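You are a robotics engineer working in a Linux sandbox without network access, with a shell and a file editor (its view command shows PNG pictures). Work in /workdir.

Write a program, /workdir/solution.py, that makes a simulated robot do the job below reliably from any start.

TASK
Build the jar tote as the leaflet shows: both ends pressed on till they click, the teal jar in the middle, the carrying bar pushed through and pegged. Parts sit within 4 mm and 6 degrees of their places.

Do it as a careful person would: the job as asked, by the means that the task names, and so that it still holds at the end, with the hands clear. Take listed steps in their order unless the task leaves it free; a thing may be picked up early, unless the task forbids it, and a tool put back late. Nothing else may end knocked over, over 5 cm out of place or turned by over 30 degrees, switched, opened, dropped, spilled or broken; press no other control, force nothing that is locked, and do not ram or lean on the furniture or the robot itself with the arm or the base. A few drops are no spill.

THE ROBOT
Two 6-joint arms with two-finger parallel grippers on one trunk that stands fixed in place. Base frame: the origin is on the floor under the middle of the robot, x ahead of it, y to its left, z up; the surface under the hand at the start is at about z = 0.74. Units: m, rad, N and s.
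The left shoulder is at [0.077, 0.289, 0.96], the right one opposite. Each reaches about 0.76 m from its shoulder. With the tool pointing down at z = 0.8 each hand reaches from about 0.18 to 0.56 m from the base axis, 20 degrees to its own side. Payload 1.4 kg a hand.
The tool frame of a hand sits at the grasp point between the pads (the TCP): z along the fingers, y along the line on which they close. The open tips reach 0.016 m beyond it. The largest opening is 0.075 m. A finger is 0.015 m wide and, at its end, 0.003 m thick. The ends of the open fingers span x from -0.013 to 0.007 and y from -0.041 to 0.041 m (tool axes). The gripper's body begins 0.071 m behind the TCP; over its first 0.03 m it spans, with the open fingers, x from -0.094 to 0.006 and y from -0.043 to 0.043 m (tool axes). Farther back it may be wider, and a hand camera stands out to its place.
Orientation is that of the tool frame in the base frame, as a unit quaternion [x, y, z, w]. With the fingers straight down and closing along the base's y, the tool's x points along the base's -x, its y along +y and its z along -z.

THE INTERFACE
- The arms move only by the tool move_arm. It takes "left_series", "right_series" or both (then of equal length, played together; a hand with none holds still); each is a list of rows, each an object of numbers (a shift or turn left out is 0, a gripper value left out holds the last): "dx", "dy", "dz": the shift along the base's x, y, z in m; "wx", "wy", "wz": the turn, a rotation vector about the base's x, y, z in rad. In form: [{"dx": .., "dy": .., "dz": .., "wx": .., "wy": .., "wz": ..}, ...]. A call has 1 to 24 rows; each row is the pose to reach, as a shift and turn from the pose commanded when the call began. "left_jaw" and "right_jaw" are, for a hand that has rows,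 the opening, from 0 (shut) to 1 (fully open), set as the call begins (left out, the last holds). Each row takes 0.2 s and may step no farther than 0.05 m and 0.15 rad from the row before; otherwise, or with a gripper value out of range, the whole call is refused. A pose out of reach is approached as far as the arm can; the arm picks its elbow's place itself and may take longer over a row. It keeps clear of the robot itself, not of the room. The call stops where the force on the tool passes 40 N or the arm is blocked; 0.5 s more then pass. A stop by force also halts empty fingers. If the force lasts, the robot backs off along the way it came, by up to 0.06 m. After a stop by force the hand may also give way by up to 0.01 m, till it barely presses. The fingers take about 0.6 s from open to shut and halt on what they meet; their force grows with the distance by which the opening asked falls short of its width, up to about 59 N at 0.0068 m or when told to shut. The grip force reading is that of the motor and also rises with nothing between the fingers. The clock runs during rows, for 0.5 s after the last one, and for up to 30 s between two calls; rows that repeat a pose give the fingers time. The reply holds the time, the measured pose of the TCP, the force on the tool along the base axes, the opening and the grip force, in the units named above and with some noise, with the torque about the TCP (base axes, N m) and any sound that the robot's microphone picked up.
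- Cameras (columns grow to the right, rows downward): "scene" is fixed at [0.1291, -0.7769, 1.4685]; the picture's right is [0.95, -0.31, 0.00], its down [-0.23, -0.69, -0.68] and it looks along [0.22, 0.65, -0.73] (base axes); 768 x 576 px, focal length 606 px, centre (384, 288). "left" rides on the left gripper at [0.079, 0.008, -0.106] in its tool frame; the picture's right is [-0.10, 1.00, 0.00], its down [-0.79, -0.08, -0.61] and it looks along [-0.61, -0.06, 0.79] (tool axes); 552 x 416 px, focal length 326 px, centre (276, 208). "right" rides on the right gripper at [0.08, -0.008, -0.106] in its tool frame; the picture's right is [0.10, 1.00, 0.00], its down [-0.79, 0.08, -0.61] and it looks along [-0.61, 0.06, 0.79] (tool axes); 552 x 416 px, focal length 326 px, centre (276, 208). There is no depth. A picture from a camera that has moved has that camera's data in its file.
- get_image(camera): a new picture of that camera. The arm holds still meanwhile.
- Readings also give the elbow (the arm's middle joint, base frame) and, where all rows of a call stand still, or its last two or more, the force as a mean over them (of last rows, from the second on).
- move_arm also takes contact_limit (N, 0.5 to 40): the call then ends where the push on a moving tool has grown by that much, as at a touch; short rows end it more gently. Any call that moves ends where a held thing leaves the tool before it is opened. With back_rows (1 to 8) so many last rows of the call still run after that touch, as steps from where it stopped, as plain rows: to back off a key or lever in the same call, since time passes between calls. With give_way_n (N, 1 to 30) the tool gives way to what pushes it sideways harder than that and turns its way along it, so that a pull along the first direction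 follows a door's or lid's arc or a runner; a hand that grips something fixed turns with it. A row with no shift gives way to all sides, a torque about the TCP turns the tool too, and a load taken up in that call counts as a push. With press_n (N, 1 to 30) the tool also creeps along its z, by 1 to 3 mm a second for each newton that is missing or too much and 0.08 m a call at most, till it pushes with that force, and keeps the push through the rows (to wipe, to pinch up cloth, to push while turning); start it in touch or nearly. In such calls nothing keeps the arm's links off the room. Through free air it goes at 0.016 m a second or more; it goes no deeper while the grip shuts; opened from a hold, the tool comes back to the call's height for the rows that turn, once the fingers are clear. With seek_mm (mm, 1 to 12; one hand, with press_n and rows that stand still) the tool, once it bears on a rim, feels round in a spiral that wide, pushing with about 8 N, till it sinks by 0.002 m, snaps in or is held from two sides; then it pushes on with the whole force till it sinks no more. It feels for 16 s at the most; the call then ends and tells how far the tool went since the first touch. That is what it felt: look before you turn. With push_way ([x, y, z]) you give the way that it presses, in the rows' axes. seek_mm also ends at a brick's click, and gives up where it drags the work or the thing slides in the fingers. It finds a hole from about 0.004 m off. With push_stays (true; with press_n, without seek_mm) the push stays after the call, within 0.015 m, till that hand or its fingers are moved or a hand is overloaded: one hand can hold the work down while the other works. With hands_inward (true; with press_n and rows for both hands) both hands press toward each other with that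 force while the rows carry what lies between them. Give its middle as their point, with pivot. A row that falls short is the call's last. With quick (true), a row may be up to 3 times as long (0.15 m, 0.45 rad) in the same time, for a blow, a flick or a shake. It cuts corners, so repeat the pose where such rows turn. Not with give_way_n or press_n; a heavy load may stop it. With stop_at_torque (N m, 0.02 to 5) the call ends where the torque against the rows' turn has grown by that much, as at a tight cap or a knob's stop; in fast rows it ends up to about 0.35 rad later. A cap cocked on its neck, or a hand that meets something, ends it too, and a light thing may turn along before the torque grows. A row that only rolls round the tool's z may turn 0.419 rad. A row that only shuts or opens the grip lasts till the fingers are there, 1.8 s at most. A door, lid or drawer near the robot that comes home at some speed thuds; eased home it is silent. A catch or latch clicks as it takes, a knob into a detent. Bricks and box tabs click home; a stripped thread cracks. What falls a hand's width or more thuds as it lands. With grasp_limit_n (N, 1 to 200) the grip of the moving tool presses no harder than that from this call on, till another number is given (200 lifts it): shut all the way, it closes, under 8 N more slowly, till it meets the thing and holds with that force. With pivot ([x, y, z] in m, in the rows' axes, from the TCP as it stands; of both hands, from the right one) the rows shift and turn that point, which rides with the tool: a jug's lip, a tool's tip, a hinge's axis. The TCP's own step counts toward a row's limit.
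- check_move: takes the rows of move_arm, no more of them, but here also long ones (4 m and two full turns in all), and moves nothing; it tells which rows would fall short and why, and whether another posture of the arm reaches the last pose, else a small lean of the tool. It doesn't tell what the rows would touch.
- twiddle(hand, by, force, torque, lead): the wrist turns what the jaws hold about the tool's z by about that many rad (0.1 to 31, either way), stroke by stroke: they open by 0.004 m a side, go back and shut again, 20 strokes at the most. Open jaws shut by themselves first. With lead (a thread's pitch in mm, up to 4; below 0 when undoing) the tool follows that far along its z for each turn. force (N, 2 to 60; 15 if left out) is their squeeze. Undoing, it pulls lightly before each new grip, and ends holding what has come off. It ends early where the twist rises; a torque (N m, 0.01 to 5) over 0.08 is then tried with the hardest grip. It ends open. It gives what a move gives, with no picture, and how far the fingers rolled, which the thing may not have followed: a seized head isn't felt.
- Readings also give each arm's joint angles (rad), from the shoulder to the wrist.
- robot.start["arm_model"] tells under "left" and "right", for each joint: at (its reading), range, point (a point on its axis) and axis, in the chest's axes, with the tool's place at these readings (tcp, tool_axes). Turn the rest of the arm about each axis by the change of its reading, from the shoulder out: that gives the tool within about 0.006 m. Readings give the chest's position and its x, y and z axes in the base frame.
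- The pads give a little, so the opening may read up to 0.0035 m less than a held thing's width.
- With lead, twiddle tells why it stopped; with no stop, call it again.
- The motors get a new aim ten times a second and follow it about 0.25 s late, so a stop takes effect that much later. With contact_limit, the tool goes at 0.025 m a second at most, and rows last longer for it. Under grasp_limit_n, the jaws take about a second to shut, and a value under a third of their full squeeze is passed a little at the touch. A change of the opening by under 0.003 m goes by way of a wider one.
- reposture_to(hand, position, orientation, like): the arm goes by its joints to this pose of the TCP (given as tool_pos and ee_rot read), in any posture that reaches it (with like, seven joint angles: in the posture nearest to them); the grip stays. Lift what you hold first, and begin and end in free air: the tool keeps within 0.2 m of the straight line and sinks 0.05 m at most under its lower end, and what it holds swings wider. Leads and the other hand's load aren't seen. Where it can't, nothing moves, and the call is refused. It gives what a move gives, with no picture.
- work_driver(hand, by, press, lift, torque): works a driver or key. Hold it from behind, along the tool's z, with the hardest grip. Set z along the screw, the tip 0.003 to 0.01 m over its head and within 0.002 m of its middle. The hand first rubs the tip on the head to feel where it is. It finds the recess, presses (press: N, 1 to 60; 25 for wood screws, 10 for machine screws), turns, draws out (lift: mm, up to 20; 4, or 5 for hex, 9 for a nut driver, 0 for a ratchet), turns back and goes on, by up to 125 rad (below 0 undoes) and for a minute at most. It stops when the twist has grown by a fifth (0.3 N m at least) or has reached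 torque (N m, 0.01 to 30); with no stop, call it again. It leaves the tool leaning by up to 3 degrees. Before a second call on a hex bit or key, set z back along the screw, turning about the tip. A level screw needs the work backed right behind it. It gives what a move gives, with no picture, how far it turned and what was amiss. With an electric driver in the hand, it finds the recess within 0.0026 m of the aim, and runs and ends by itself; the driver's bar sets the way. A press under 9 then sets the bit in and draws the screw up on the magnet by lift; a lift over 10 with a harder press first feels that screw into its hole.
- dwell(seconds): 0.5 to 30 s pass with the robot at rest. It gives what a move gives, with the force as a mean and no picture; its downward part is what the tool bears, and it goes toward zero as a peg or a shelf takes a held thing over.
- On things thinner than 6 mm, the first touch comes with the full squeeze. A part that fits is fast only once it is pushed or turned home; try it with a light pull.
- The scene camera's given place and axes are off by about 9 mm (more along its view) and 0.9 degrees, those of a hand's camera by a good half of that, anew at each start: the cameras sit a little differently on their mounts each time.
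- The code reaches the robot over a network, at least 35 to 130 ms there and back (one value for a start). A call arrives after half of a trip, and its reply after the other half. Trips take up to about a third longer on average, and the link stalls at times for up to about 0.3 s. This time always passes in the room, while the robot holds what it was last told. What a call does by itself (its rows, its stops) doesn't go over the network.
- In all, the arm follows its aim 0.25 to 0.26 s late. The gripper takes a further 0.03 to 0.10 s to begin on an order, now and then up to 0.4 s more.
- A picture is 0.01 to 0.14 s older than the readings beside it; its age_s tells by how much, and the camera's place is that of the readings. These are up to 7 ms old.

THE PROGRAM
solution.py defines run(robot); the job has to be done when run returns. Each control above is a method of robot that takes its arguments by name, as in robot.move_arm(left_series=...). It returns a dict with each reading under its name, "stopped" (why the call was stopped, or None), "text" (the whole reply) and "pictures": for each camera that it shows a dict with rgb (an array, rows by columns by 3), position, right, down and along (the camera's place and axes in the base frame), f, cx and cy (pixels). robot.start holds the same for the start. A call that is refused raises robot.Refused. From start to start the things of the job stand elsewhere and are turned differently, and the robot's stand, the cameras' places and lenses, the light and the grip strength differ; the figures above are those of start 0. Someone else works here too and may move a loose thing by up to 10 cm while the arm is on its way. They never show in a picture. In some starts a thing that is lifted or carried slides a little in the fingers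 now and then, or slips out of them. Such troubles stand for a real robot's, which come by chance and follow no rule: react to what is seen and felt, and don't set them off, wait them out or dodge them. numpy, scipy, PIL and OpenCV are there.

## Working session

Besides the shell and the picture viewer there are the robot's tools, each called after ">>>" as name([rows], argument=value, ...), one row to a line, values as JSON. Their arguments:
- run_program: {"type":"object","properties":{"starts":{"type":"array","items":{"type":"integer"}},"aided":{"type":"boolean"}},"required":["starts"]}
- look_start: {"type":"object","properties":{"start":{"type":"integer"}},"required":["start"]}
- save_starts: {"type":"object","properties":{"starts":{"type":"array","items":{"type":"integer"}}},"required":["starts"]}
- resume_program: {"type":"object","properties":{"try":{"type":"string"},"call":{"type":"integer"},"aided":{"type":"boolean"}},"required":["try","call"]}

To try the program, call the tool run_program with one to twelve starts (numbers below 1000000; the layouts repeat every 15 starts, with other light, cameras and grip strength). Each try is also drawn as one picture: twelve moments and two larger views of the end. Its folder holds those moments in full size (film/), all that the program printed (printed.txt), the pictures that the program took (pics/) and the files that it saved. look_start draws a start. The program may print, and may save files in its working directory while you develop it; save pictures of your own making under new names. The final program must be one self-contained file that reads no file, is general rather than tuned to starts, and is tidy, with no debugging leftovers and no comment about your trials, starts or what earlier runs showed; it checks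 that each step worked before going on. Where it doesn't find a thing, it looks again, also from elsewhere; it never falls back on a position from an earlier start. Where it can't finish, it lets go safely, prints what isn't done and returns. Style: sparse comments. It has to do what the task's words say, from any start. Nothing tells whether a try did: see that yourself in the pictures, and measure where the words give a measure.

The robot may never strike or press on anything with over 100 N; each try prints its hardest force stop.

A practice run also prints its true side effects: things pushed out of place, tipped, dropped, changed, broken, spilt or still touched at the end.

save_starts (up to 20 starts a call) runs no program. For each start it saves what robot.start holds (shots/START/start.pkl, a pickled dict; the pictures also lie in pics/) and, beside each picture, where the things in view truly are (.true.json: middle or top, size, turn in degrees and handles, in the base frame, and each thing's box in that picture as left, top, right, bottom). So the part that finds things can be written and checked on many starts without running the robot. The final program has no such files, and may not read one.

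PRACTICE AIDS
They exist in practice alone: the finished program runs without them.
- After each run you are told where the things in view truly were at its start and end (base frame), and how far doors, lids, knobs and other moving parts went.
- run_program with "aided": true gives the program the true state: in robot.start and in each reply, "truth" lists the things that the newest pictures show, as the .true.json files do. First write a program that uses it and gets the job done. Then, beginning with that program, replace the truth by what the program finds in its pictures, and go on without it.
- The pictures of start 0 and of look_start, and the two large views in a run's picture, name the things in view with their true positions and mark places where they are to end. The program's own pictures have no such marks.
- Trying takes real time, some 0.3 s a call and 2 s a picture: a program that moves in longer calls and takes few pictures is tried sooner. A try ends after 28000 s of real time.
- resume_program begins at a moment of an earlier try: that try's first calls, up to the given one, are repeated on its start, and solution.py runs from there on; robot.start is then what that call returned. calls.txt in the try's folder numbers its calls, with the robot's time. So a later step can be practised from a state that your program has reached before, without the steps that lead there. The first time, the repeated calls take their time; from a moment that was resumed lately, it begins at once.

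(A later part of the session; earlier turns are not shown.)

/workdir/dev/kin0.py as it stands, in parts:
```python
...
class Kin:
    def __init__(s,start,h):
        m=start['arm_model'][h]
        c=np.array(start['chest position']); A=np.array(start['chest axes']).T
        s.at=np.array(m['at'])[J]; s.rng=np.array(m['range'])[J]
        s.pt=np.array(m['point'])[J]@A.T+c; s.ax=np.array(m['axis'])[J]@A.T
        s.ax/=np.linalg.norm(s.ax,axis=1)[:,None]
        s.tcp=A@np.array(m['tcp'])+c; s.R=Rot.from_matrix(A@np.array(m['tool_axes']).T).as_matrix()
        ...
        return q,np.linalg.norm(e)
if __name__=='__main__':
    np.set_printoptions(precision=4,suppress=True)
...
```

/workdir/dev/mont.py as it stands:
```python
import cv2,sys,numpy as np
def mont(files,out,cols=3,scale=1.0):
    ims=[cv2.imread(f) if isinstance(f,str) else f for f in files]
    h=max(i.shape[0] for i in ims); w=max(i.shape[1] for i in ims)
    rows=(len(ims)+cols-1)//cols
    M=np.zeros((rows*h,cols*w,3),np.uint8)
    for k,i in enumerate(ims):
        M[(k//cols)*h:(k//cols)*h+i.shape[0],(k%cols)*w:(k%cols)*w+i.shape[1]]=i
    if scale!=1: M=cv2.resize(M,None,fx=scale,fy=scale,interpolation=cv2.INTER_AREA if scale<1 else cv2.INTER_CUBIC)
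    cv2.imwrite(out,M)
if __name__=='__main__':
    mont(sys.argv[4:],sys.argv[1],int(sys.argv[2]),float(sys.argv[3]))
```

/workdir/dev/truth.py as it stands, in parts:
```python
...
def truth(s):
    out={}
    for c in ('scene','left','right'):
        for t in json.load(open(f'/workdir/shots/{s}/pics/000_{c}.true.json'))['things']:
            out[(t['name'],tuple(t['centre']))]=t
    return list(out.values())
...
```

View /workdir/dev/m1.png

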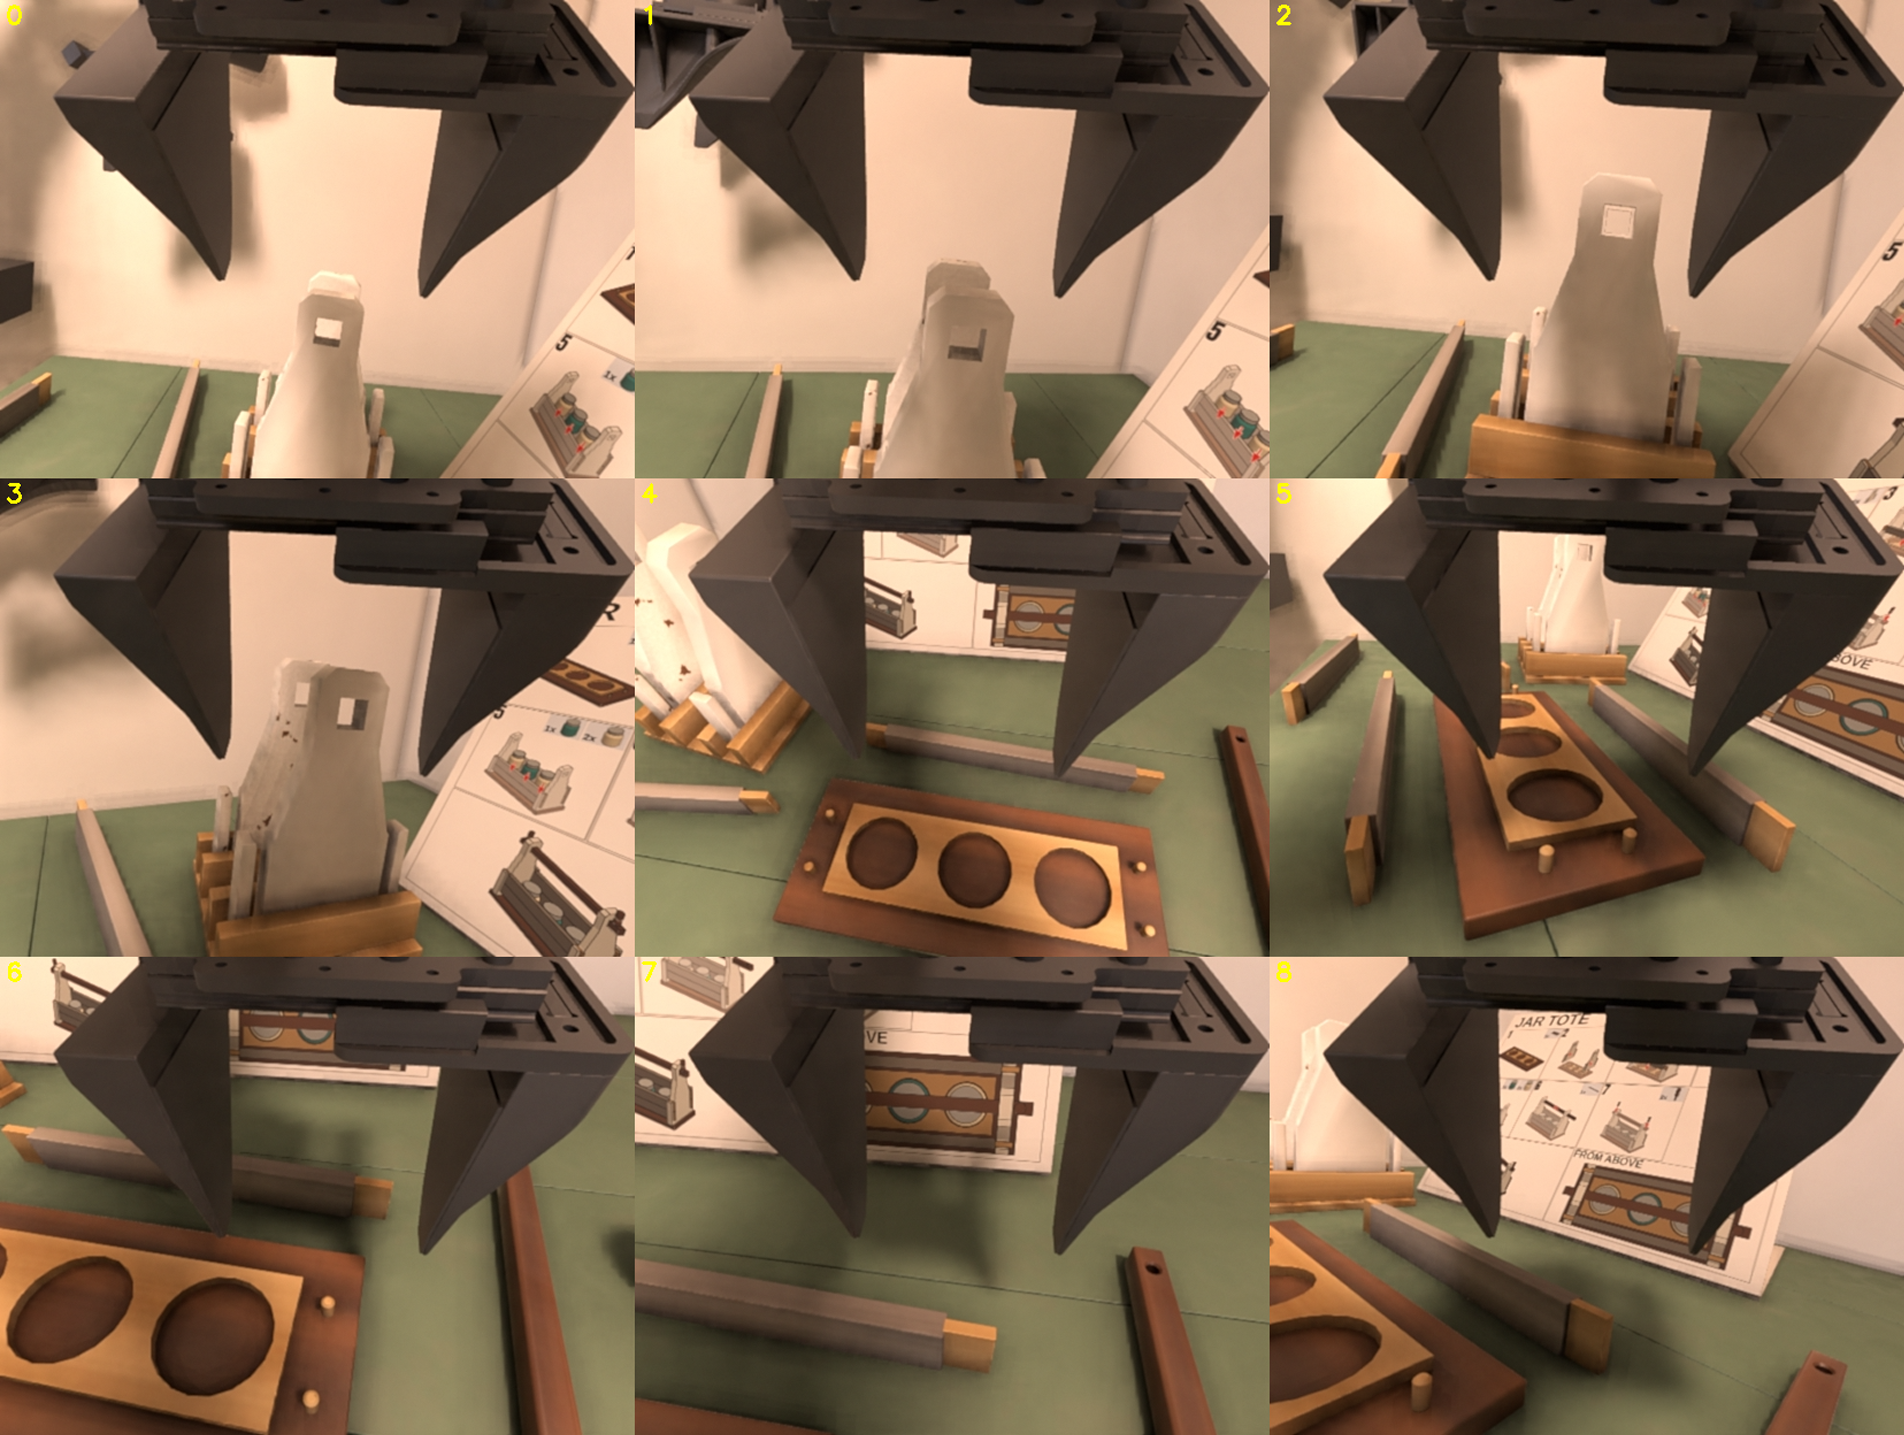

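View /workdir/dev/m2.png

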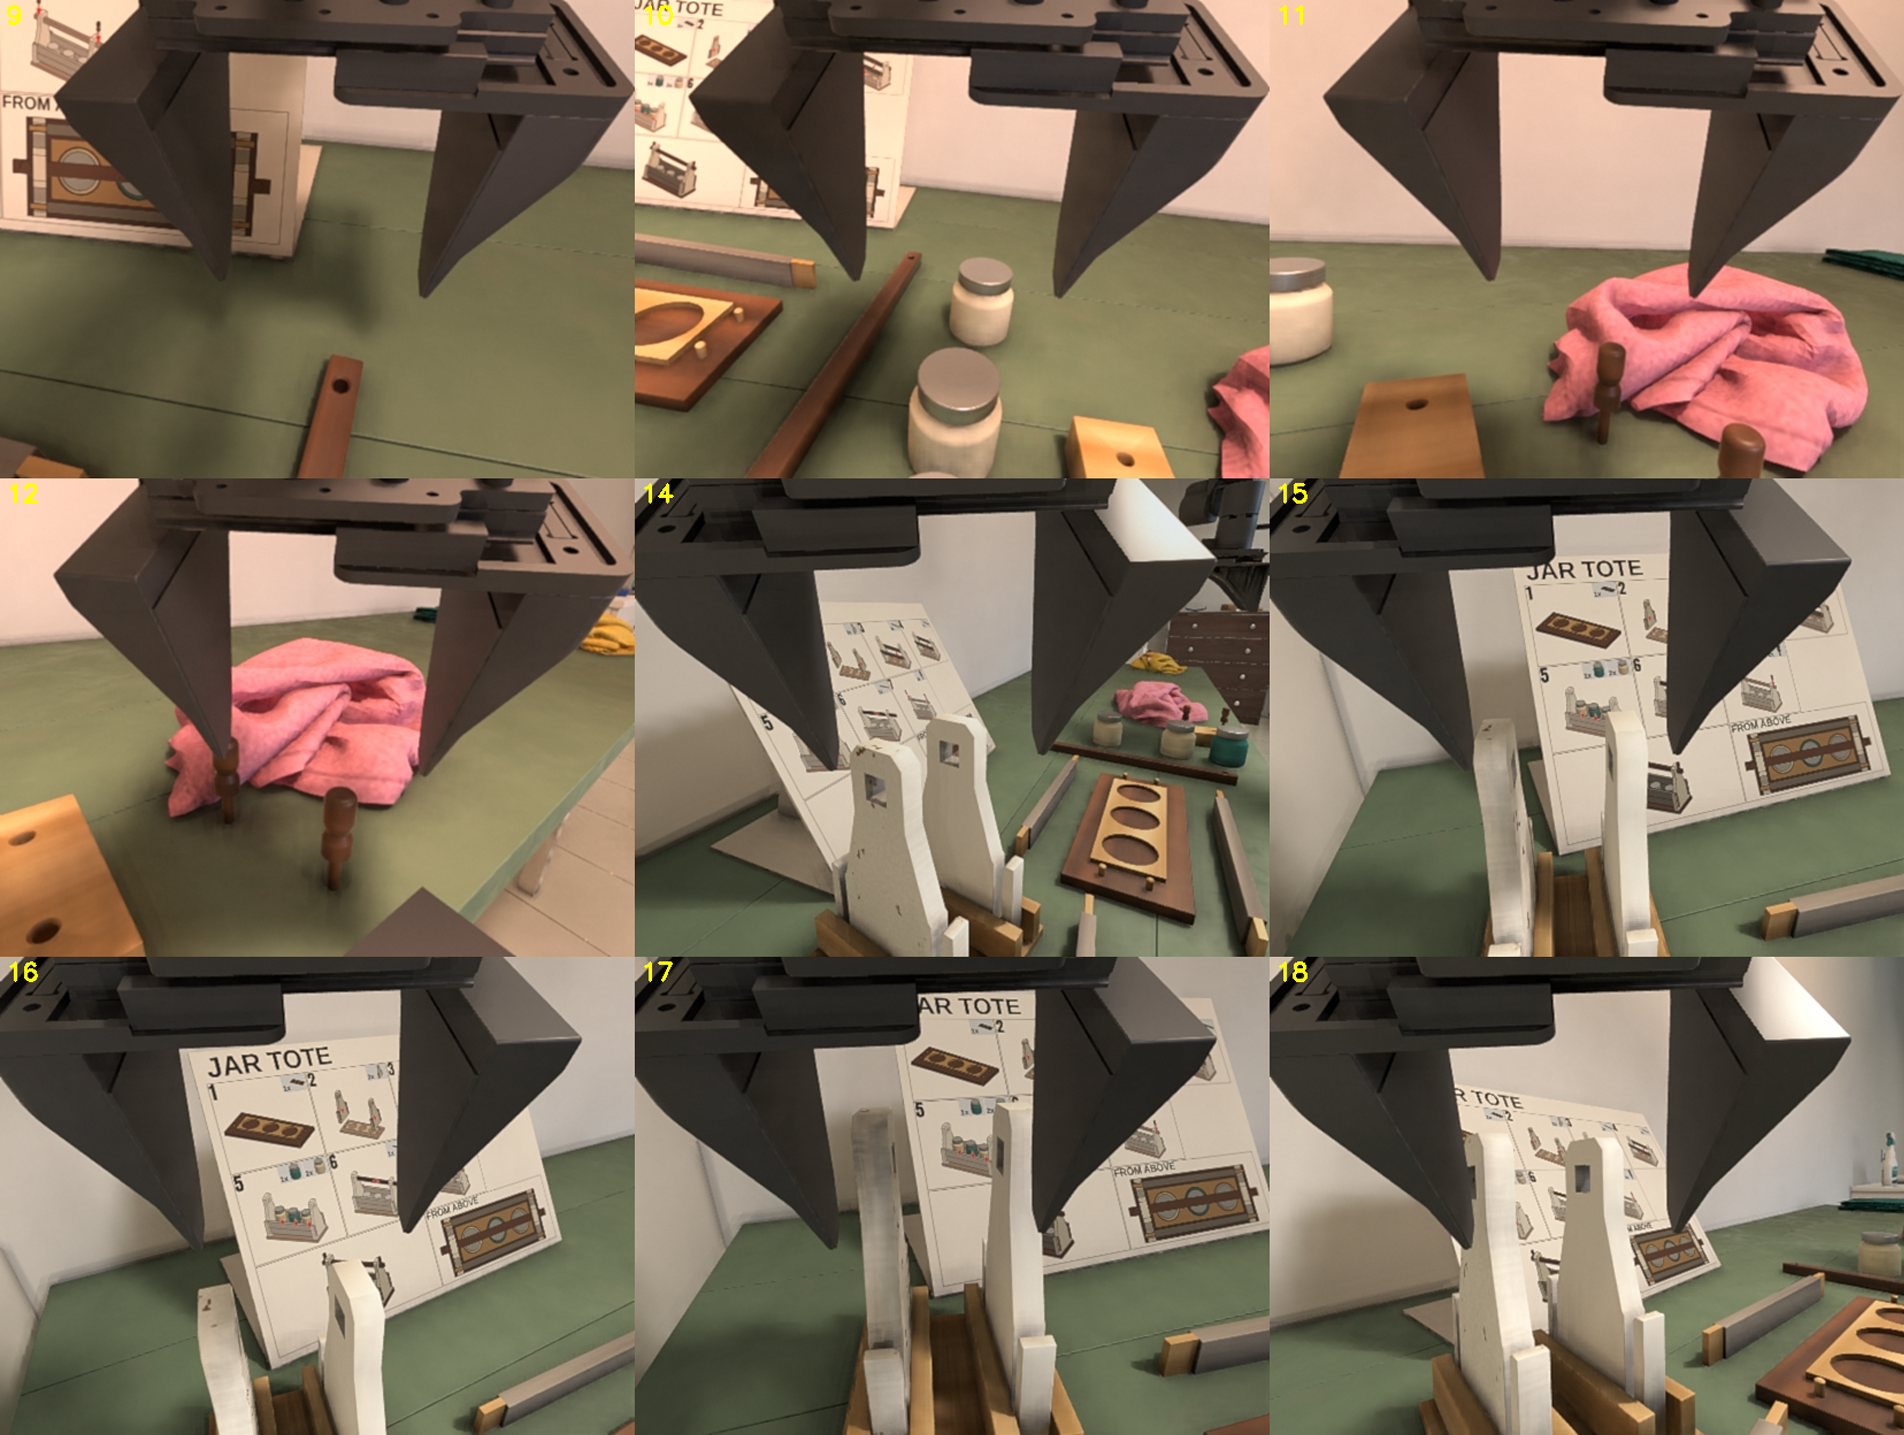

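```bash
cd /workdir; cat > dev/zoom.py <<'E'
import cv2,numpy as np
def zoom(rgb,x,y,w,h,s,flip=True,gain=1.0,grid=10):
    "crop in flipped coordinates, with ticks"
    im=rgb[::-1,::-1,::-1] if flip else rgb[:,:,::-1]
    c=cv2.resize(np.ascontiguousarray(im[y:y+h,x:x+w]),None,fx=s,fy=s,interpolation=cv2.INTER_CUBIC)
    c=np.clip(c*gain,0,255).astype(np.uint8)
    for X in range(-(-x//grid)*grid,x+w,grid):
        u=int((X-x+.5)*s); cv2.line(c,(u,0),(u,6),(0,255,255),1)
        if X%(2*grid)==0: cv2.putText(c,str(X),(u-12,18),0,0.4,(0,255,255),1)
    for Y in range(-(-y//grid)*grid,y+h,grid):
        v=int((Y-y+.5)*s); cv2.line(c,(0,v),(6,v),(0,255,255),1)
        if Y%(2*grid)==0: cv2.putText(c,str(Y),(8,v+4),0,0.4,(0,255,255),1)
    return c
E
python3 - <<'E'
import cv2,sys,pickle
sys.path.insert(0,'dev')
from mont import mont
from zoom import zoom
L=pickle.load(open('runs/004_start0/log.pkl','rb'))
g=lambda i:L[i]['pic']['rgb']
mont([zoom(g(2),170,140,230,276,3.5),zoom(g(18),130,140,230,276,3.5)],'dev/m1.png',2)
mont([zoom(g(5),150,230,240,180,3.8),zoom(g(11),260,280,120,90,7.6,gain=1.5),zoom(g(10),230,210,240,206,3.3),zoom(g(12),240,255,150,112,6,gain=1.6)],'dev/m2.png',2)
E
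```

```text
(no output)
```

View /workdir/dev/m1.png

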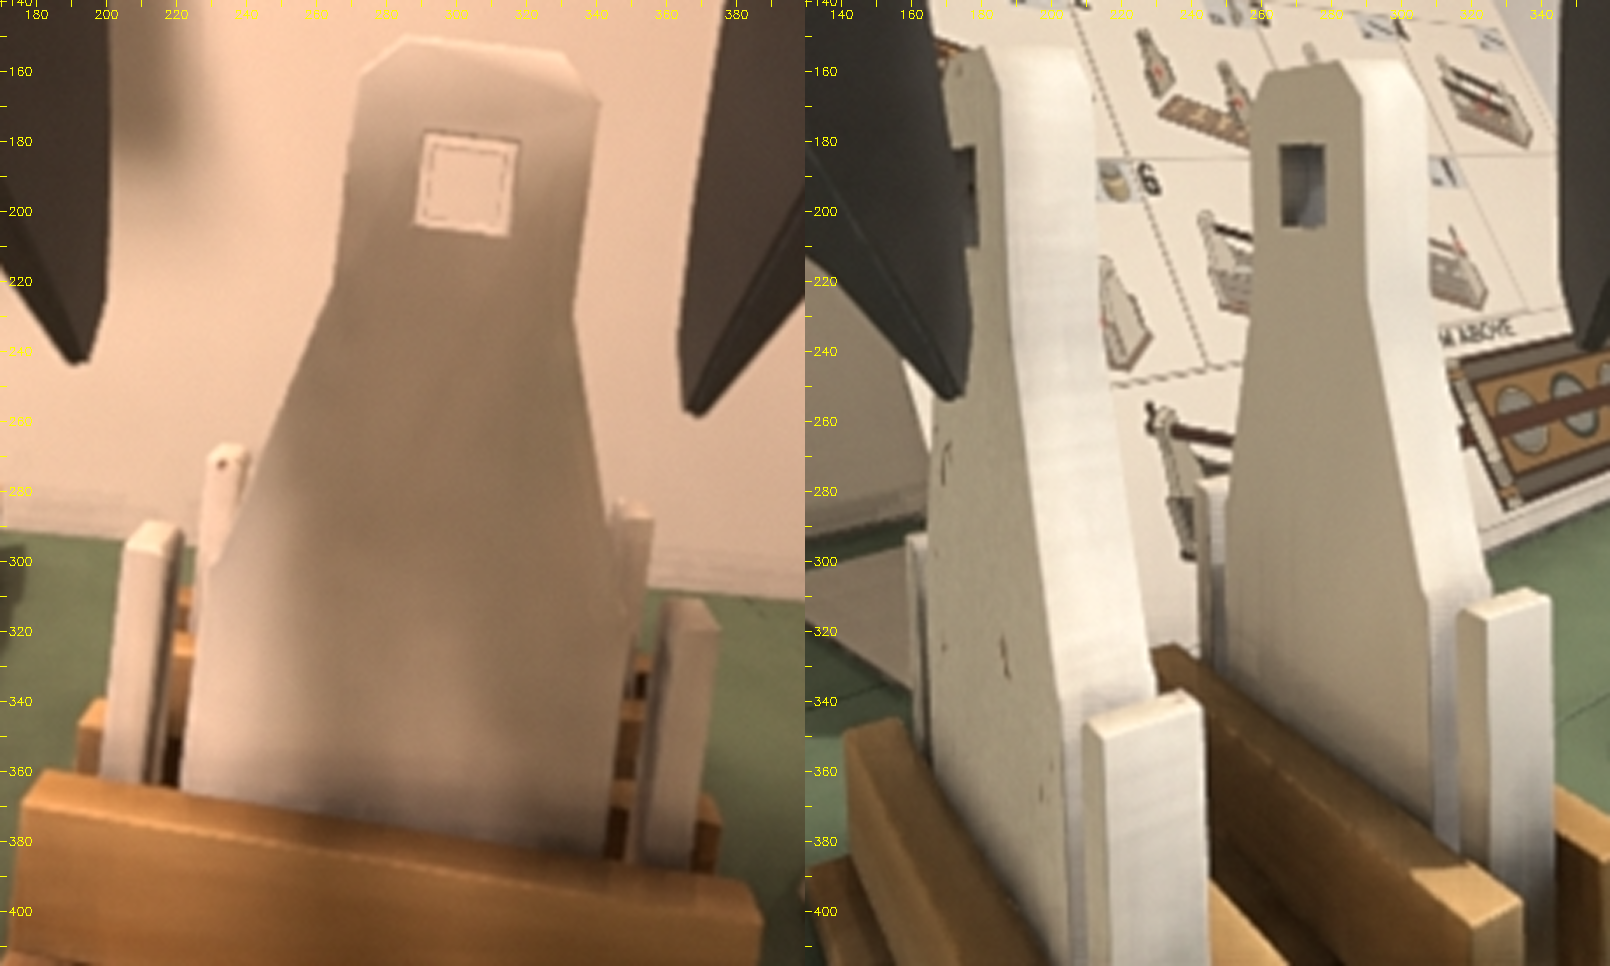

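View /workdir/dev/m2.png

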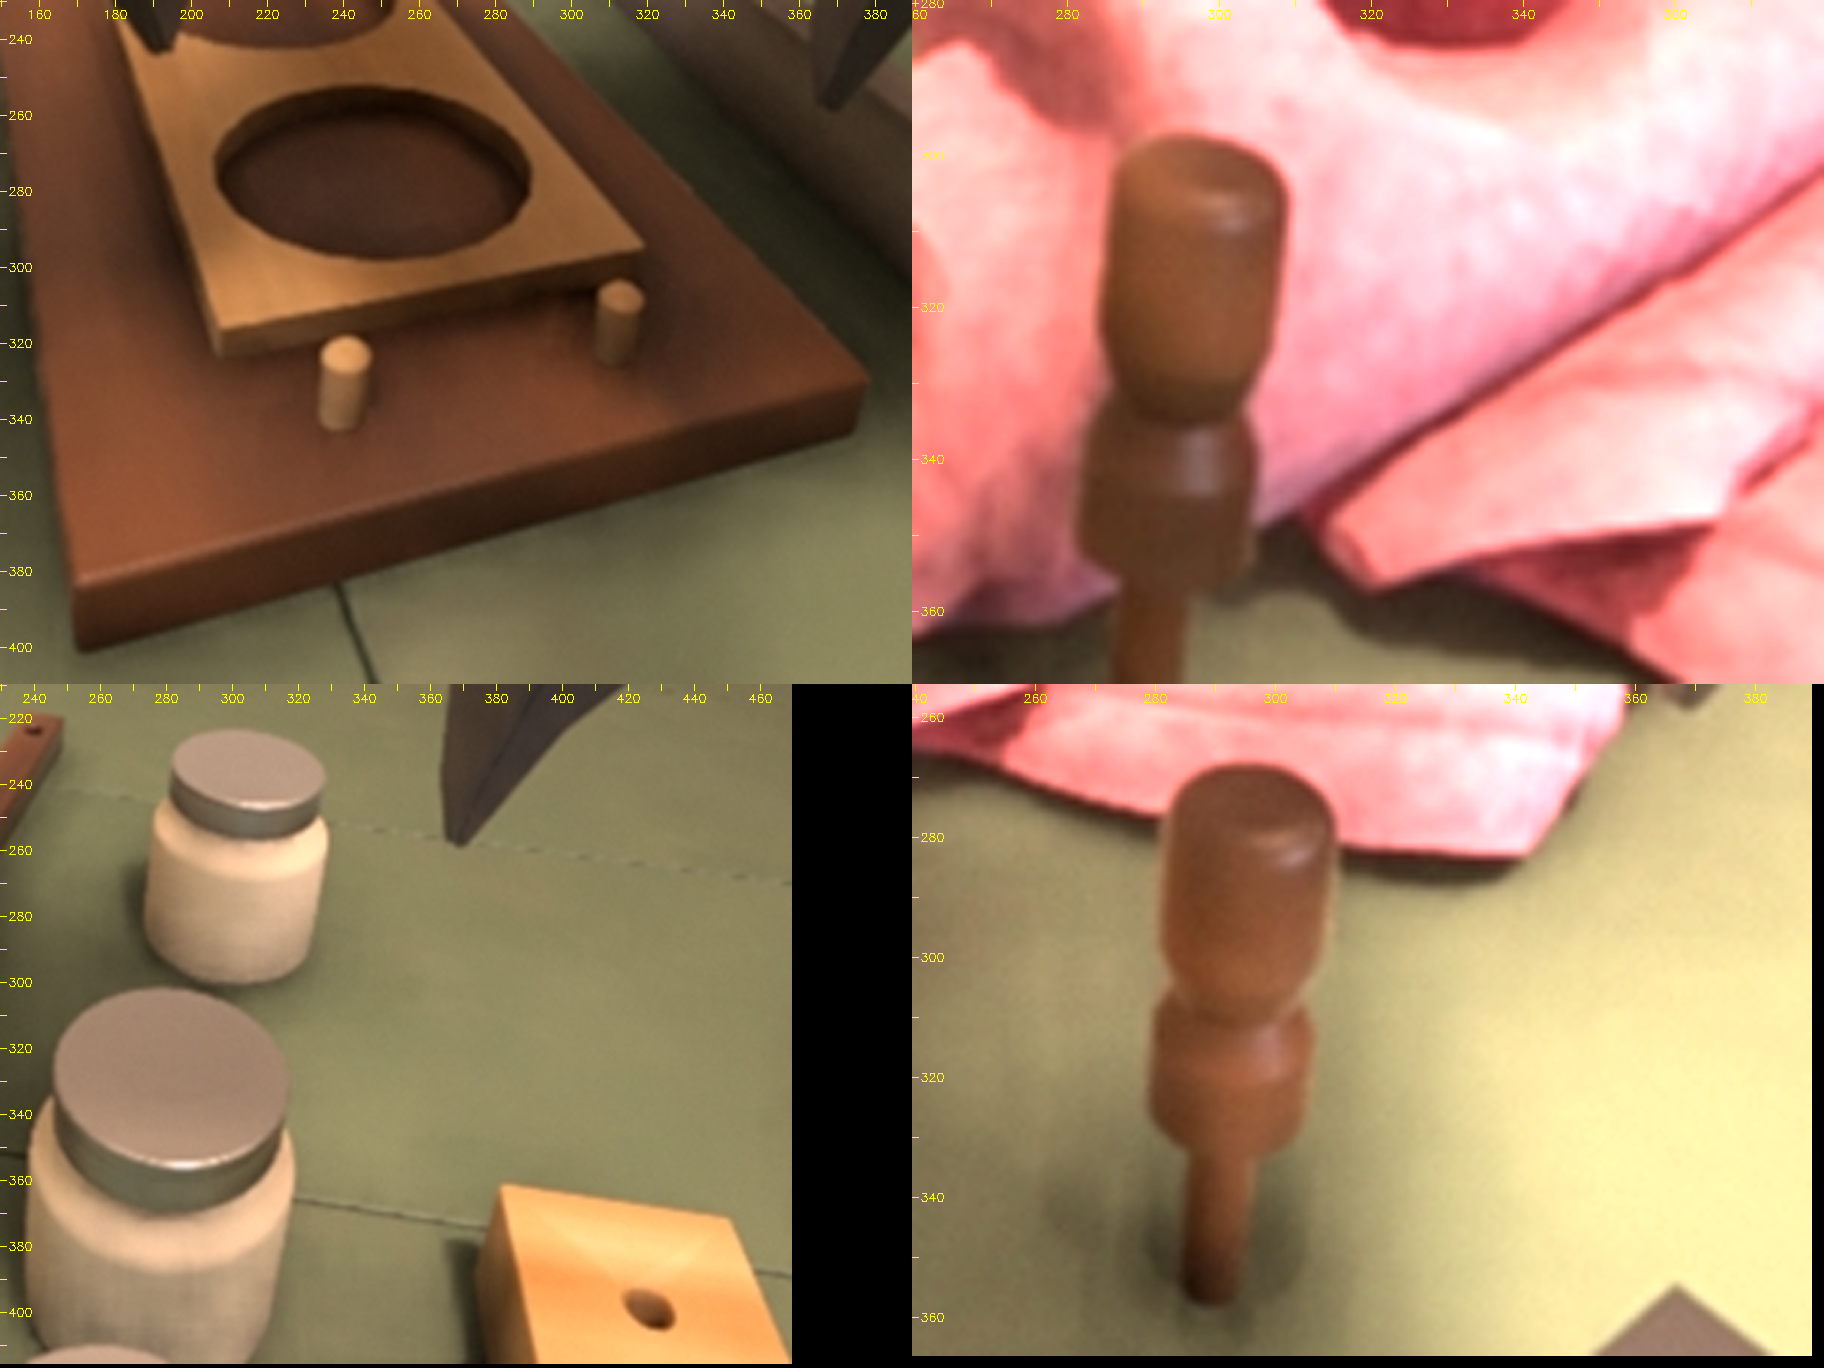

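```bash
mkdir -p /workdir/src; cd /workdir; cat > src/a_math.py <<'E'
"""Builds the jar tote: ends, slats, jars, carrying bar and pegs, each steered by the cameras."""
import itertools

import cv2
import numpy as np
from scipy.spatial import ConvexHull
from scipy.spatial.transform import Rotation

MM = 0.001
DEG = np.pi / 180
TABLE = 0.74
HANDS = ("left", "right")
EX, EY, EZ = np.eye(3)


# ---------------------------------------------------------------- poses

def unit(v):
    v = np.asarray(v, float)
    return v / np.maximum(np.linalg.norm(v, axis=-1, keepdims=True), 1e-12)


def skew(v):
    return np.array([[0, -v[2], v[1]], [v[2], 0, -v[0]], [-v[1], v[0], 0]])


def rot(w):
    angle = float(np.sqrt(np.dot(w, w)))
    if angle < 1e-9:
        return np.eye(3) + skew(w)
    k = skew(w) / angle
    return np.eye(3) + np.sin(angle) * k + (1 - np.cos(angle)) * k @ k


def rotvec(R):
    v = 0.5 * np.array([R[2, 1] - R[1, 2], R[0, 2] - R[2, 0], R[1, 0] - R[0, 1]])
    sine, cosine = np.sqrt(v @ v), 0.5 * (R[0, 0] + R[1, 1] + R[2, 2] - 1)
    if cosine < -0.95:
        return Rotation.from_matrix(R).as_rotvec()
    return v if sine < 1e-9 else v * np.arctan2(sine, cosine) / sine


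def pose(p=(0, 0, 0), R=None):
    T = np.eye(4)
    T[:3, 3] = p
    if R is not None:
        T[:3, :3] = R
    return T


def flat(x, y, z, yaw):
    return pose((x, y, z), rot(EZ * yaw))


def inv(T):
    return pose(-T[:3, :3].T @ T[:3, 3], T[:3, :3].T)


def carry(T, points):
    return np.asarray(points) @ T[:3, :3].T + T[:3, 3]


def nudge(step):
    return pose(step[:3], rot(step[3:]))


def shifted(T, by):
    return pose(T[:3, 3] + by, T[:3, :3])


def turned(T, w, about=None):
    about = T[:3, 3] if about is None else about
    R = rot(w)
    return pose(about + R @ (T[:3, 3] - about), R @ T[:3, :3])


def gap(A, B):
    """Shift and turn from pose A to pose B, along the axes of their common frame."""
    return np.concatenate([B[:3, 3] - A[:3, 3], rotvec(B[:3, :3] @ A[:3, :3].T)])


def stepped(T, step):
    return pose(T[:3, 3] + step[:3], rot(step[3:]) @ T[:3, :3])


def adjoint(T):
    A = np.zeros((6, 6))
    A[:3, :3] = A[3:, 3:] = T[:3, :3]
    A[:3, 3:] = skew(T[:3, 3]) @ T[:3, :3]
    return A


def yaw_of(v):
    return np.arctan2(v[1], v[0])


def wrap(angle, period=2 * np.pi):
    return (angle + period / 2) % period - period / 2


def norm(v):
    return np.linalg.norm(v, axis=-1)

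E
cat > dev/shape0.py <<'E'
import sys; sys.path.insert(0,'/workdir/src')
from a_math import *
class Shape:
    def __init__(s): s.E=[]; s.S=[]; s.mat=[]
    def edge(s,a,b,n1,n2,sharp,mat):
        s.E.append(np.r_[a,b,n1,n2,sharp]); s.mat.append(mat)
    def solid(s,pts): s.S.append(np.array(pts,float))
    def prism(s,outline,lo,hi,axes,mat,faces=(1,1),solid=True):
        A=np.eye(3)[list(axes)]
        P=np.c_[np.array(outline,float),np.zeros(len(outline))]@A
        w=A[2]; n=len(P)
        d=np.roll(np.array(outline,float),-1,0)-outline
        N=unit(np.c_[d[:,1],-d[:,0],np.zeros(n)])@A
        for i in range(n):
            j=(i+1)%n
            if faces[0]: s.edge(P[i]+lo*w,P[j]+lo*w,N[i],-w,1,mat)
            if faces[1]: s.edge(P[i]+hi*w,P[j]+hi*w,N[i],w,1,mat)
            s.edge(P[i]+lo*w,P[i]+hi*w,N[i-1],N[i],0,mat)
        if solid: s.solid(np.r_[P+lo*w,P+hi*w])
    def box(s,lo,hi,mat,**k):
        s.prism([(lo[0],lo[1]),(hi[0],lo[1]),(hi[0],hi[1]),(lo[0],hi[1])],lo[2],hi[2],(0,1,2),mat,**k)
        for e in s.E[-12:]: e[12]=1
    def ring(s,c,r,mat,n=24):
        a=np.arange(n+1)*2*np.pi/n; P=np.c_[np.cos(a),np.sin(a),0*a]*r+c
        for i in range(n): s.edge(P[i],P[i+1],EZ,unit(c-(P[i]+P[i+1])/2),1,mat)
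    def lathe(s,prof,c,mat,n=24,sharp=()):
        prof=np.array(prof,float); a=np.arange(n+1)*2*np.pi/n
        U=np.c_[np.cos(a),np.sin(a),0*a]; M=unit(U[:-1]+U[1:])
        d=unit(np.diff(prof,axis=0))
        N=[np.tile(-EZ,(n,1))]+[M*e[1]-EZ*e[0] for e in d]+[np.tile(EZ,(n,1))]
        P=[U*r+EZ*z+c for r,z in prof]
        for k in range(len(prof)):
            convex=k in (0,len(prof)-1) or d[k-1][0]*d[k][1]-d[k-1][1]*d[k][0]>0
            for i in range(n):
                if convex: s.edge(P[k][i],P[k][i+1],N[k][i],N[k+1][i],k in sharp,mat)
                if k: s.edge(P[k-1][i],P[k][i],N[k][i-1],N[k][i],0,mat)
            if k and abs(prof[k,1]-prof[k-1,1])>0.3: s.solid(np.r_[P[k-1][::2],P[k][::2]])
    def done(s,solids=True):
        E=np.array(s.E); s.A,s.B,s.N1,s.N2,s.sharp=E[:,:3]*MM,E[:,3:6]*MM,E[:,6:9],E[:,9:12],E[:,12]>0
        if solids:
            s.planes=[np.unique(np.round(ConvexHull(p*MM).equations,7),axis=0) for p in s.S]
        return s
def mirror(half): return half+[(-y,z) for y,z in half[::-1]]
G=dict(f_t=11,i_x=103,i_y=32,i_z=17,w_r=27,w_x=66,p_x=118,p_y=22,p_r=3,p_z=21,
 e_w=40,e_sz=70,e_hw=22,e_nz=124,e_cz=163,e_cw=13,e_h=9,e_hz=148,e_pi=47.5,e_pz=68,e_pc=2,e_pcz=4,e_t=8,e_s0=10,
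 s_x=108,s_t=3,s_y=6,b_x=135,b_r=4,j_l=21,j_lz=50,j_sz=41,j_n=19,j_nz=47,j_b=3,
 g_r=3.4,g_z=19,g_z2=28,g_z3=33,g_z4=38,g_w=5,g_c=2,
 st_a=35,st_g=9.5,st_w=9,st_b=8,pb_y=25,pb_r=4)
def shapes(G,solids=True,only=None):
    g=type('g',(),G); out={}
    def want(n): return only is None or n in only
    if want('floor'):
        s=out['floor']=Shape(); s.box((-130,-55,0),(130,55,g.f_t),'dark'); s.box((-g.i_x,-g.i_y,g.f_t),(g.i_x,g.i_y,g.i_z),'light',faces=(0,1))
        for x in (-g.w_x,0,g.w_x): s.ring(np.array([x,0,g.i_z]),g.w_r,'light')
        for x in (-g.p_x,g.p_x):
            for y in (-g.p_y,g.p_y): s.lathe([(g.p_r,g.f_t),(g.p_r,g.p_z),(0.8,23)],np.array([x,y,0]),'light',n=12)
    if want('end'):
        s=out['end']=Shape()
        half=[(55,0),(55,g.e_pz),(g.e_pi+g.e_pc,g.e_pz),(g.e_pi,g.e_pz-g.e_pcz),(g.e_pi,g.e_s0),(g.e_w,g.e_s0),(g.e_w,g.e_sz),(g.e_hw,g.e_nz),(g.e_hw,g.e_cz),(g.e_cw,171)]
        s.prism(mirror(half),-g.e_t,g.e_t,(1,2,0),'white',solid=False)
        h,z=g.e_h,g.e_hz
        s.prism([(-h,z-h),(-h,z+h),(h,z+h),(h,z-h)],-g.e_t,g.e_t,(1,2,0),'white',solid=False)
        def so(p): s.solid([(x,y,z) for x in (-g.e_t,g.e_t) for y,z in p])
        so(mirror([(g.e_w,0),(g.e_w,g.e_sz),(g.e_hw,g.e_nz)])); so(mirror([(g.e_hw,g.e_nz),(g.e_hw,z-h)])); so(mirror([(g.e_hw,z+h),(g.e_hw,g.e_cz),(g.e_cw,171)]))
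        so(mirror([(55,0),(55,g.e_s0)]))
        for k in (-1,1):
            so([(k*y,zz) for y,zz in half[:5]]); so([(k*y,zz) for y in (h,g.e_hw) for zz in (z-h,z+h)])
    if want('slat'):
        s=out['slat']=Shape(); s.box((-g.s_x,-g.s_y,0),(g.s_x,g.s_y,28),'grey')
        s.box((g.s_x,-g.s_t,0),(127,g.s_t,28),'light'); s.box((-127,-g.s_t,0),(-g.s_x,g.s_t,28),'light')
    if want('bar'):
        s=out['bar']=Shape(); s.box((-147,-8,0),(147,8,16),'dark')
        for x in (-g.b_x,g.b_x): s.ring(np.array([x,0,16.]),g.b_r,'dark',12)
    if want('jar'):
        s=out['jar']=Shape(); s.lathe([(25-g.j_b,0),(25,g.j_b),(25,g.j_sz),(g.j_n,g.j_nz)],np.zeros(3),'cream',32); s.lathe([(g.j_l,g.j_lz),(g.j_l,60)],np.zeros(3),'lid',32,sharp=(0,1))
    if want('peg'):
        s=out['peg']=Shape(); s.lathe([(g.g_r,0),(g.g_r,g.g_z)],np.zeros(3),'dark',16); s.lathe([(7,g.g_z),(7,g.g_z2),(g.g_w,g.g_z3),(7,g.g_z4),(7,53-g.g_c),(7-g.g_c,53)],np.zeros(3),'dark',16)
    if want('stand'):
        s=out['stand']=Shape(); s.box((-65,-65,0),(65,65,g.st_b),'light')
        for c in (-g.st_a,g.st_a):
            for k in (-1,1):
                a,b=sorted((c+k*g.st_g,c+k*(g.st_g+g.st_w))); s.box((a,-65,g.st_b),(b,65,36),'light',faces=(0,1))
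    if want('block'):
        s=out['block']=Shape(); s.box((-22.5,-50,0),(22.5,50,28),'light')
        for y in (-g.pb_y,g.pb_y): s.ring(np.array([0,y,28.]),g.pb_r,'light',12)
    return {k:s.done(solids) for k,s in out.items()}
KIND={'tote floor':'floor','tote end':'end','side slat':'slat','carrying bar':'bar','painted jar':'jar','turned peg':'peg','slotted stand':'stand','peg block':'block'}
def things_of(truth):
    return [(KIND[t['name']],flat(t['centre'][0],t['centre'][1],t['foot_top_z'][0],t['yaw']*DEG)) for t in truth if t['name'] in KIND]
def campose(p):
    return pose(p['position'],Rotation.from_matrix(np.c_[p['right'],p['down'],p['along']]).as_matrix())
def project(p,X): return X[...,:2]/X[...,2:]*p['f']+np.array([p['cx']-.5,p['cy']-.5])
def hidden(shape,eye,P,eps=0.0004):
    D=P-eye; hid=np.zeros(len(P),bool)
    for pl in shape.planes:
        a=pl[:,:3]@eye+pl[:,3]+eps; b=D@pl[:,:3].T
        with np.errstate(divide='ignore',invalid='ignore'):
            t=-a/b
        lo=np.where(b<0,t,0).max(1); hi=np.where(b>0,t,1).min(1)
        hid|=(lo<hi)&~((np.abs(b)<1e-12)&(a>0)).any(1)
    return hid
def sample(shape,T,p,spacing=3):
    eye=inv(T)[:3,3]; M=eye-(shape.A+shape.B)/2
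    f1=(M*shape.N1).sum(1)>0; f2=(M*shape.N2).sum(1)>0
    idx=np.nonzero((f1!=f2)|(shape.sharp&f1))[0]
    A=carry(T,shape.A[idx]);B=carry(T,shape.B[idx])
    ok=(A[:,2]>.02)&(B[:,2]>.02); idx=idx[ok]
    L=norm(project(p,A[ok])-project(p,B[ok])); n=np.where(L>1,np.clip(np.round(L/spacing),1,200),0).astype(int)
    k=np.repeat(idx,n); t=np.concatenate([(np.arange(m)+.5)/m for m in n if m]+[np.zeros(0)])
    return k,t,(f1!=f2)[k]
E
cat > dev/fit0.py <<'E'
from shape0 import *
import pickle
def prep(p):
    im=np.log(cv2.GaussianBlur(p['rgb'].astype(np.float32),(0,0),0.6)+25)
    p['gx']=cv2.Sobel(im,-1,1,0,ksize=3)/8; p['gy']=cv2.Sobel(im,-1,0,1,ksize=3)/8
def gmask(p,cam):
    m=np.zeros(p['rgb'].shape[:2],np.uint8)
    if cam=='scene': return m
    polys={'right':[[(135,0),(135,45),(45,82),(100,160),(188,247),(200,247),(205,52),(288,52),(288,92),(390,97),(360,230),(363,262),(375,260),(480,180),(552,95),(552,0)]],
           'left':[[(0,0),(0,110),(70,190),(170,258),(182,250),(165,82),(250,75),(250,32),(345,30),(342,215),(350,243),(365,240),(508,70),(460,25),(420,0)]]}[cam]
    cv2.fillPoly(m,[np.array(q) for q in polys],1)
    return cv2.dilate(m[::-1,::-1].copy(),np.ones((9,9)))
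def points(S,things,C,p,mask,spacing=3):
    out=[]
    for i,(kind,W) in enumerate(things):
        sh=S[kind]; T=inv(C)@W
        k,t,sil=sample(sh,T,p,spacing)
        P=sh.A[k]+t[:,None]*(sh.B[k]-sh.A[k]); X=carry(T,P); u=project(p,X)
        h,w=mask.shape
        ok=(u[:,0]>3)&(u[:,0]<w-4)&(u[:,1]>3)&(u[:,1]<h-4)
        ok[ok]=mask[u[ok,1].astype(int),u[ok,0].astype(int)]==0
        for kind2,W2 in things:
            if ok.any():
                T2=inv(inv(C)@W2); ok[ok]=~hidden(S[kind2],T2[:3,3],carry(T2,X[ok]))
        k,t,sil,X,u=k[ok],t[ok],sil[ok],X[ok],u[ok]
        d=unit(project(p,X+1e-4*unit(sh.B[k]-sh.A[k])@T[:3,:3].T)-u); n=np.c_[d[:,1],-d[:,0]]
        out.append(dict(i=i,k=k,t=t,sil=sil,X=X,u=u,n=n))
    return out
def grad(p,u,n):
    u=u.astype(np.float32); sh=u.shape[:-1]
    u=u.reshape(sh[0],-1,2)
    gx=cv2.remap(p['gx'],u,None,cv2.INTER_LINEAR); gy=cv2.remap(p['gy'],u,None,cv2.INTER_LINEAR)
    n=np.broadcast_to(n,sh+(2,)).reshape(sh[0],-1,2)
    return norm(gx*n[...,:1]+gy*n[...,1:]).reshape(sh)
def coarse(p,pts,rng,sig=(.004,)*3+(.04,)*3):
    X=np.concatenate([q['X'] for q in pts]); n=np.concatenate([q['n'] for q in pts])
    sel=rng.permutation(len(X))[:400]; X=X[sel]; n=n[sel]
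    b=np.round(np.arctan2(n[:,1],n[:,0])/(np.pi/8)).astype(int)%8
    maps=[]
    for k in range(8):
        g=norm(p['gx']*np.cos(k*np.pi/8)+p['gy']*np.sin(k*np.pi/8)); g2=norm(-p['gx']*np.sin(k*np.pi/8)+p['gy']*np.cos(k*np.pi/8))
        maps.append(np.tanh(np.maximum(g-g2,0)/.08).astype(np.float32))
    mu=np.zeros(6); cov=np.diag(np.array(sig)**2)
    for r,N in ((5,3000),(4,1000),(3,800),(2,600),(1,400),(1,400),(0,400),(0,400)):
        M=np.array([cv2.GaussianBlur(cv2.dilate(m,np.ones((2*r+1,2*r+1))),(0,0),r/2+.5) for m in maps])
        Z=rng.multivariate_normal(mu,cov,N)
        Y=X@Rotation.from_rotvec(Z[:,3:]).as_matrix().transpose(0,2,1)+Z[:,None,:3]
        u=np.round(project(p,Y)).astype(int); h,w=M.shape[1:]
        sc=M[b,np.clip(u[...,1],0,h-1),np.clip(u[...,0],0,w-1)].mean(1)-0.003*((Z/sig)**2).sum(1)
        top=Z[np.argsort(-sc)[:20]]; mu=top[:8].mean(0); cov=np.cov(top.T)*1.2+1e-4*np.diag(np.array(sig)**2)
    return mu,sc.max()
def match(p,q,R):
    if not len(q['u']): q['m']=q['u'];q['w']=np.zeros(0); return
    off=np.arange(-R,R+.01,.5)
    g=grad(p,q['u'][:,None]+off[:,None]*q['n'][:,None],q['n'][:,None])
    pk=(g[:,1:-1]>g[:,:-2])&(g[:,1:-1]>=g[:,2:])
    sc=np.where(pk,g[:,1:-1]*np.exp(-.5*(off[1:-1]/(R*.6))**2),0); j=sc.argmax(1)+1; r=np.arange(len(g))
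    a,b,c=g[r,j-1],g[r,j],g[r,j+1]
    o=off[j]+.5*np.clip(.5*(a-c)/np.minimum(a-2*b+c,-1e-9),-.5,.5)
    q['m']=q['u']+o[:,None]*q['n']; q['w']=np.where(sc.max(1)>0,np.clip((b-.025)/.1,0,1),0)*np.where(q['sil'],1,.4); q['o']=o
def draw(p,pts,s=2,flip=True):
    im=cv2.resize(p['rgb'][:,:,::-1],None,fx=s,fy=s,interpolation=cv2.INTER_CUBIC)
    for q in pts:
        for j,u in enumerate(q['u']):
            good='w' in q and q['w'][j]>.2 and abs(q['o'][j])<.8
            cv2.circle(im,tuple(np.round(((u+.5)*s-.5)*16).astype(int)),12,(0,255,0) if good else (255,0,255),-1,cv2.LINE_AA,4)
    return im[::-1,::-1].copy() if flip else im
if __name__=='__main__':
    from mont import mont
    from truth import truth
    L=pickle.load(open('/workdir/runs/004_start0/log.pkl','rb'))
    S=shapes(G); things=things_of(truth(0)); rng=np.random.default_rng(0); ims=[]
    for l in L:
        p=l['pic']; prep(p); l['mask']=gmask(p,l['cam']); C=campose(p)
        for it in range(2):
            pts=points(S,things,C,p,l['mask'])
            z,sc=coarse(p,pts,rng,np.array((.004,)*3+(.04,)*3)*(1,.4)[it]); C=C@inv(nudge(z))
        print(l['cam'],np.round(gap(campose(p),C)/np.repeat([MM,DEG],3),1),sc)
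        l['C']=C; pts=points(S,things,C,p,l['mask'])
        for q in pts: match(p,q,3)
        if l['cam']!='scene': ims.append(draw(p,pts,1.15))
    mont(ims[:9],'m1.png',3);mont(ims[9:],'m2.png',3)
    pickle.dump(L,open('fit0.pkl','wb'))
E
cd dev; time python3 fit0.py
```

```text
right [ 0.9 -2.3  2.8 -0.2 -3.5  1.4] 0.6594680097848875
right [ 2.1 -0.5  1.4 -0.5 -3.3  1.8] 0.6067672015376608
right [ 0.2 -2.   0.9 -0.  -3.7  1.6] 0.6536845158869837
right [ 0.3 -3.7 -0.9 -0.8 -3.   2.2] 0.5675191337159821
right [-1.5  1.3 -0.3  0.  -1.7  3.1] 0.6698328854941079
right [ 0.8 -1.5  0.  -0.2 -3.   2.7] 0.6464677448512561
right [ 0.1 -5.2  0.9  0.2 -1.   2.7] 0.6167653289402207
right [-3.1  0.7  2.1 -1.6 -1.   2.1] 0.605780243305232
right [-3.6 -3.2  2.  -1.8 -2.9  2.2] 0.5882439831173946
right [ 1.9 -0.8  3.7 -2.2 -0.4  4.8] 0.6090769472204514
right [-4.5 -2.4 -0.8 -1.6 -2.1  2.8] 0.7646844218636566
right [-6.8 -2.2  0.8 -1.7 -0.6  2.2] 0.7410273671362034
right [-6.2 -1.7  1.3 -0.5  0.1  2.5] 0.6948292907341835
scene [-0.1  1.5 -2.7  0.2 -1.   1.3] 0.4157548306066002
left [-5.3 -3.2  0.2 -1.   2.1  0.9] 0.7109353340455536
left [-0.5 -3.2 -1.  -0.4  1.6  0.8] 0.6793302057558874
left [-1.7 -3.9 -1.3 -0.5  1.2  0.2] 0.7428276100533538
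left [ 0.4 -5.2 -0.1 -0.4  1.8  0.2] 0.659945994628271
left [-3.7 -7.  -1.2 -1.2  2.3  0.3] 0.6827665860095947
real	0m28.840s
user	0m21.555s
sys	0m7.186s
```

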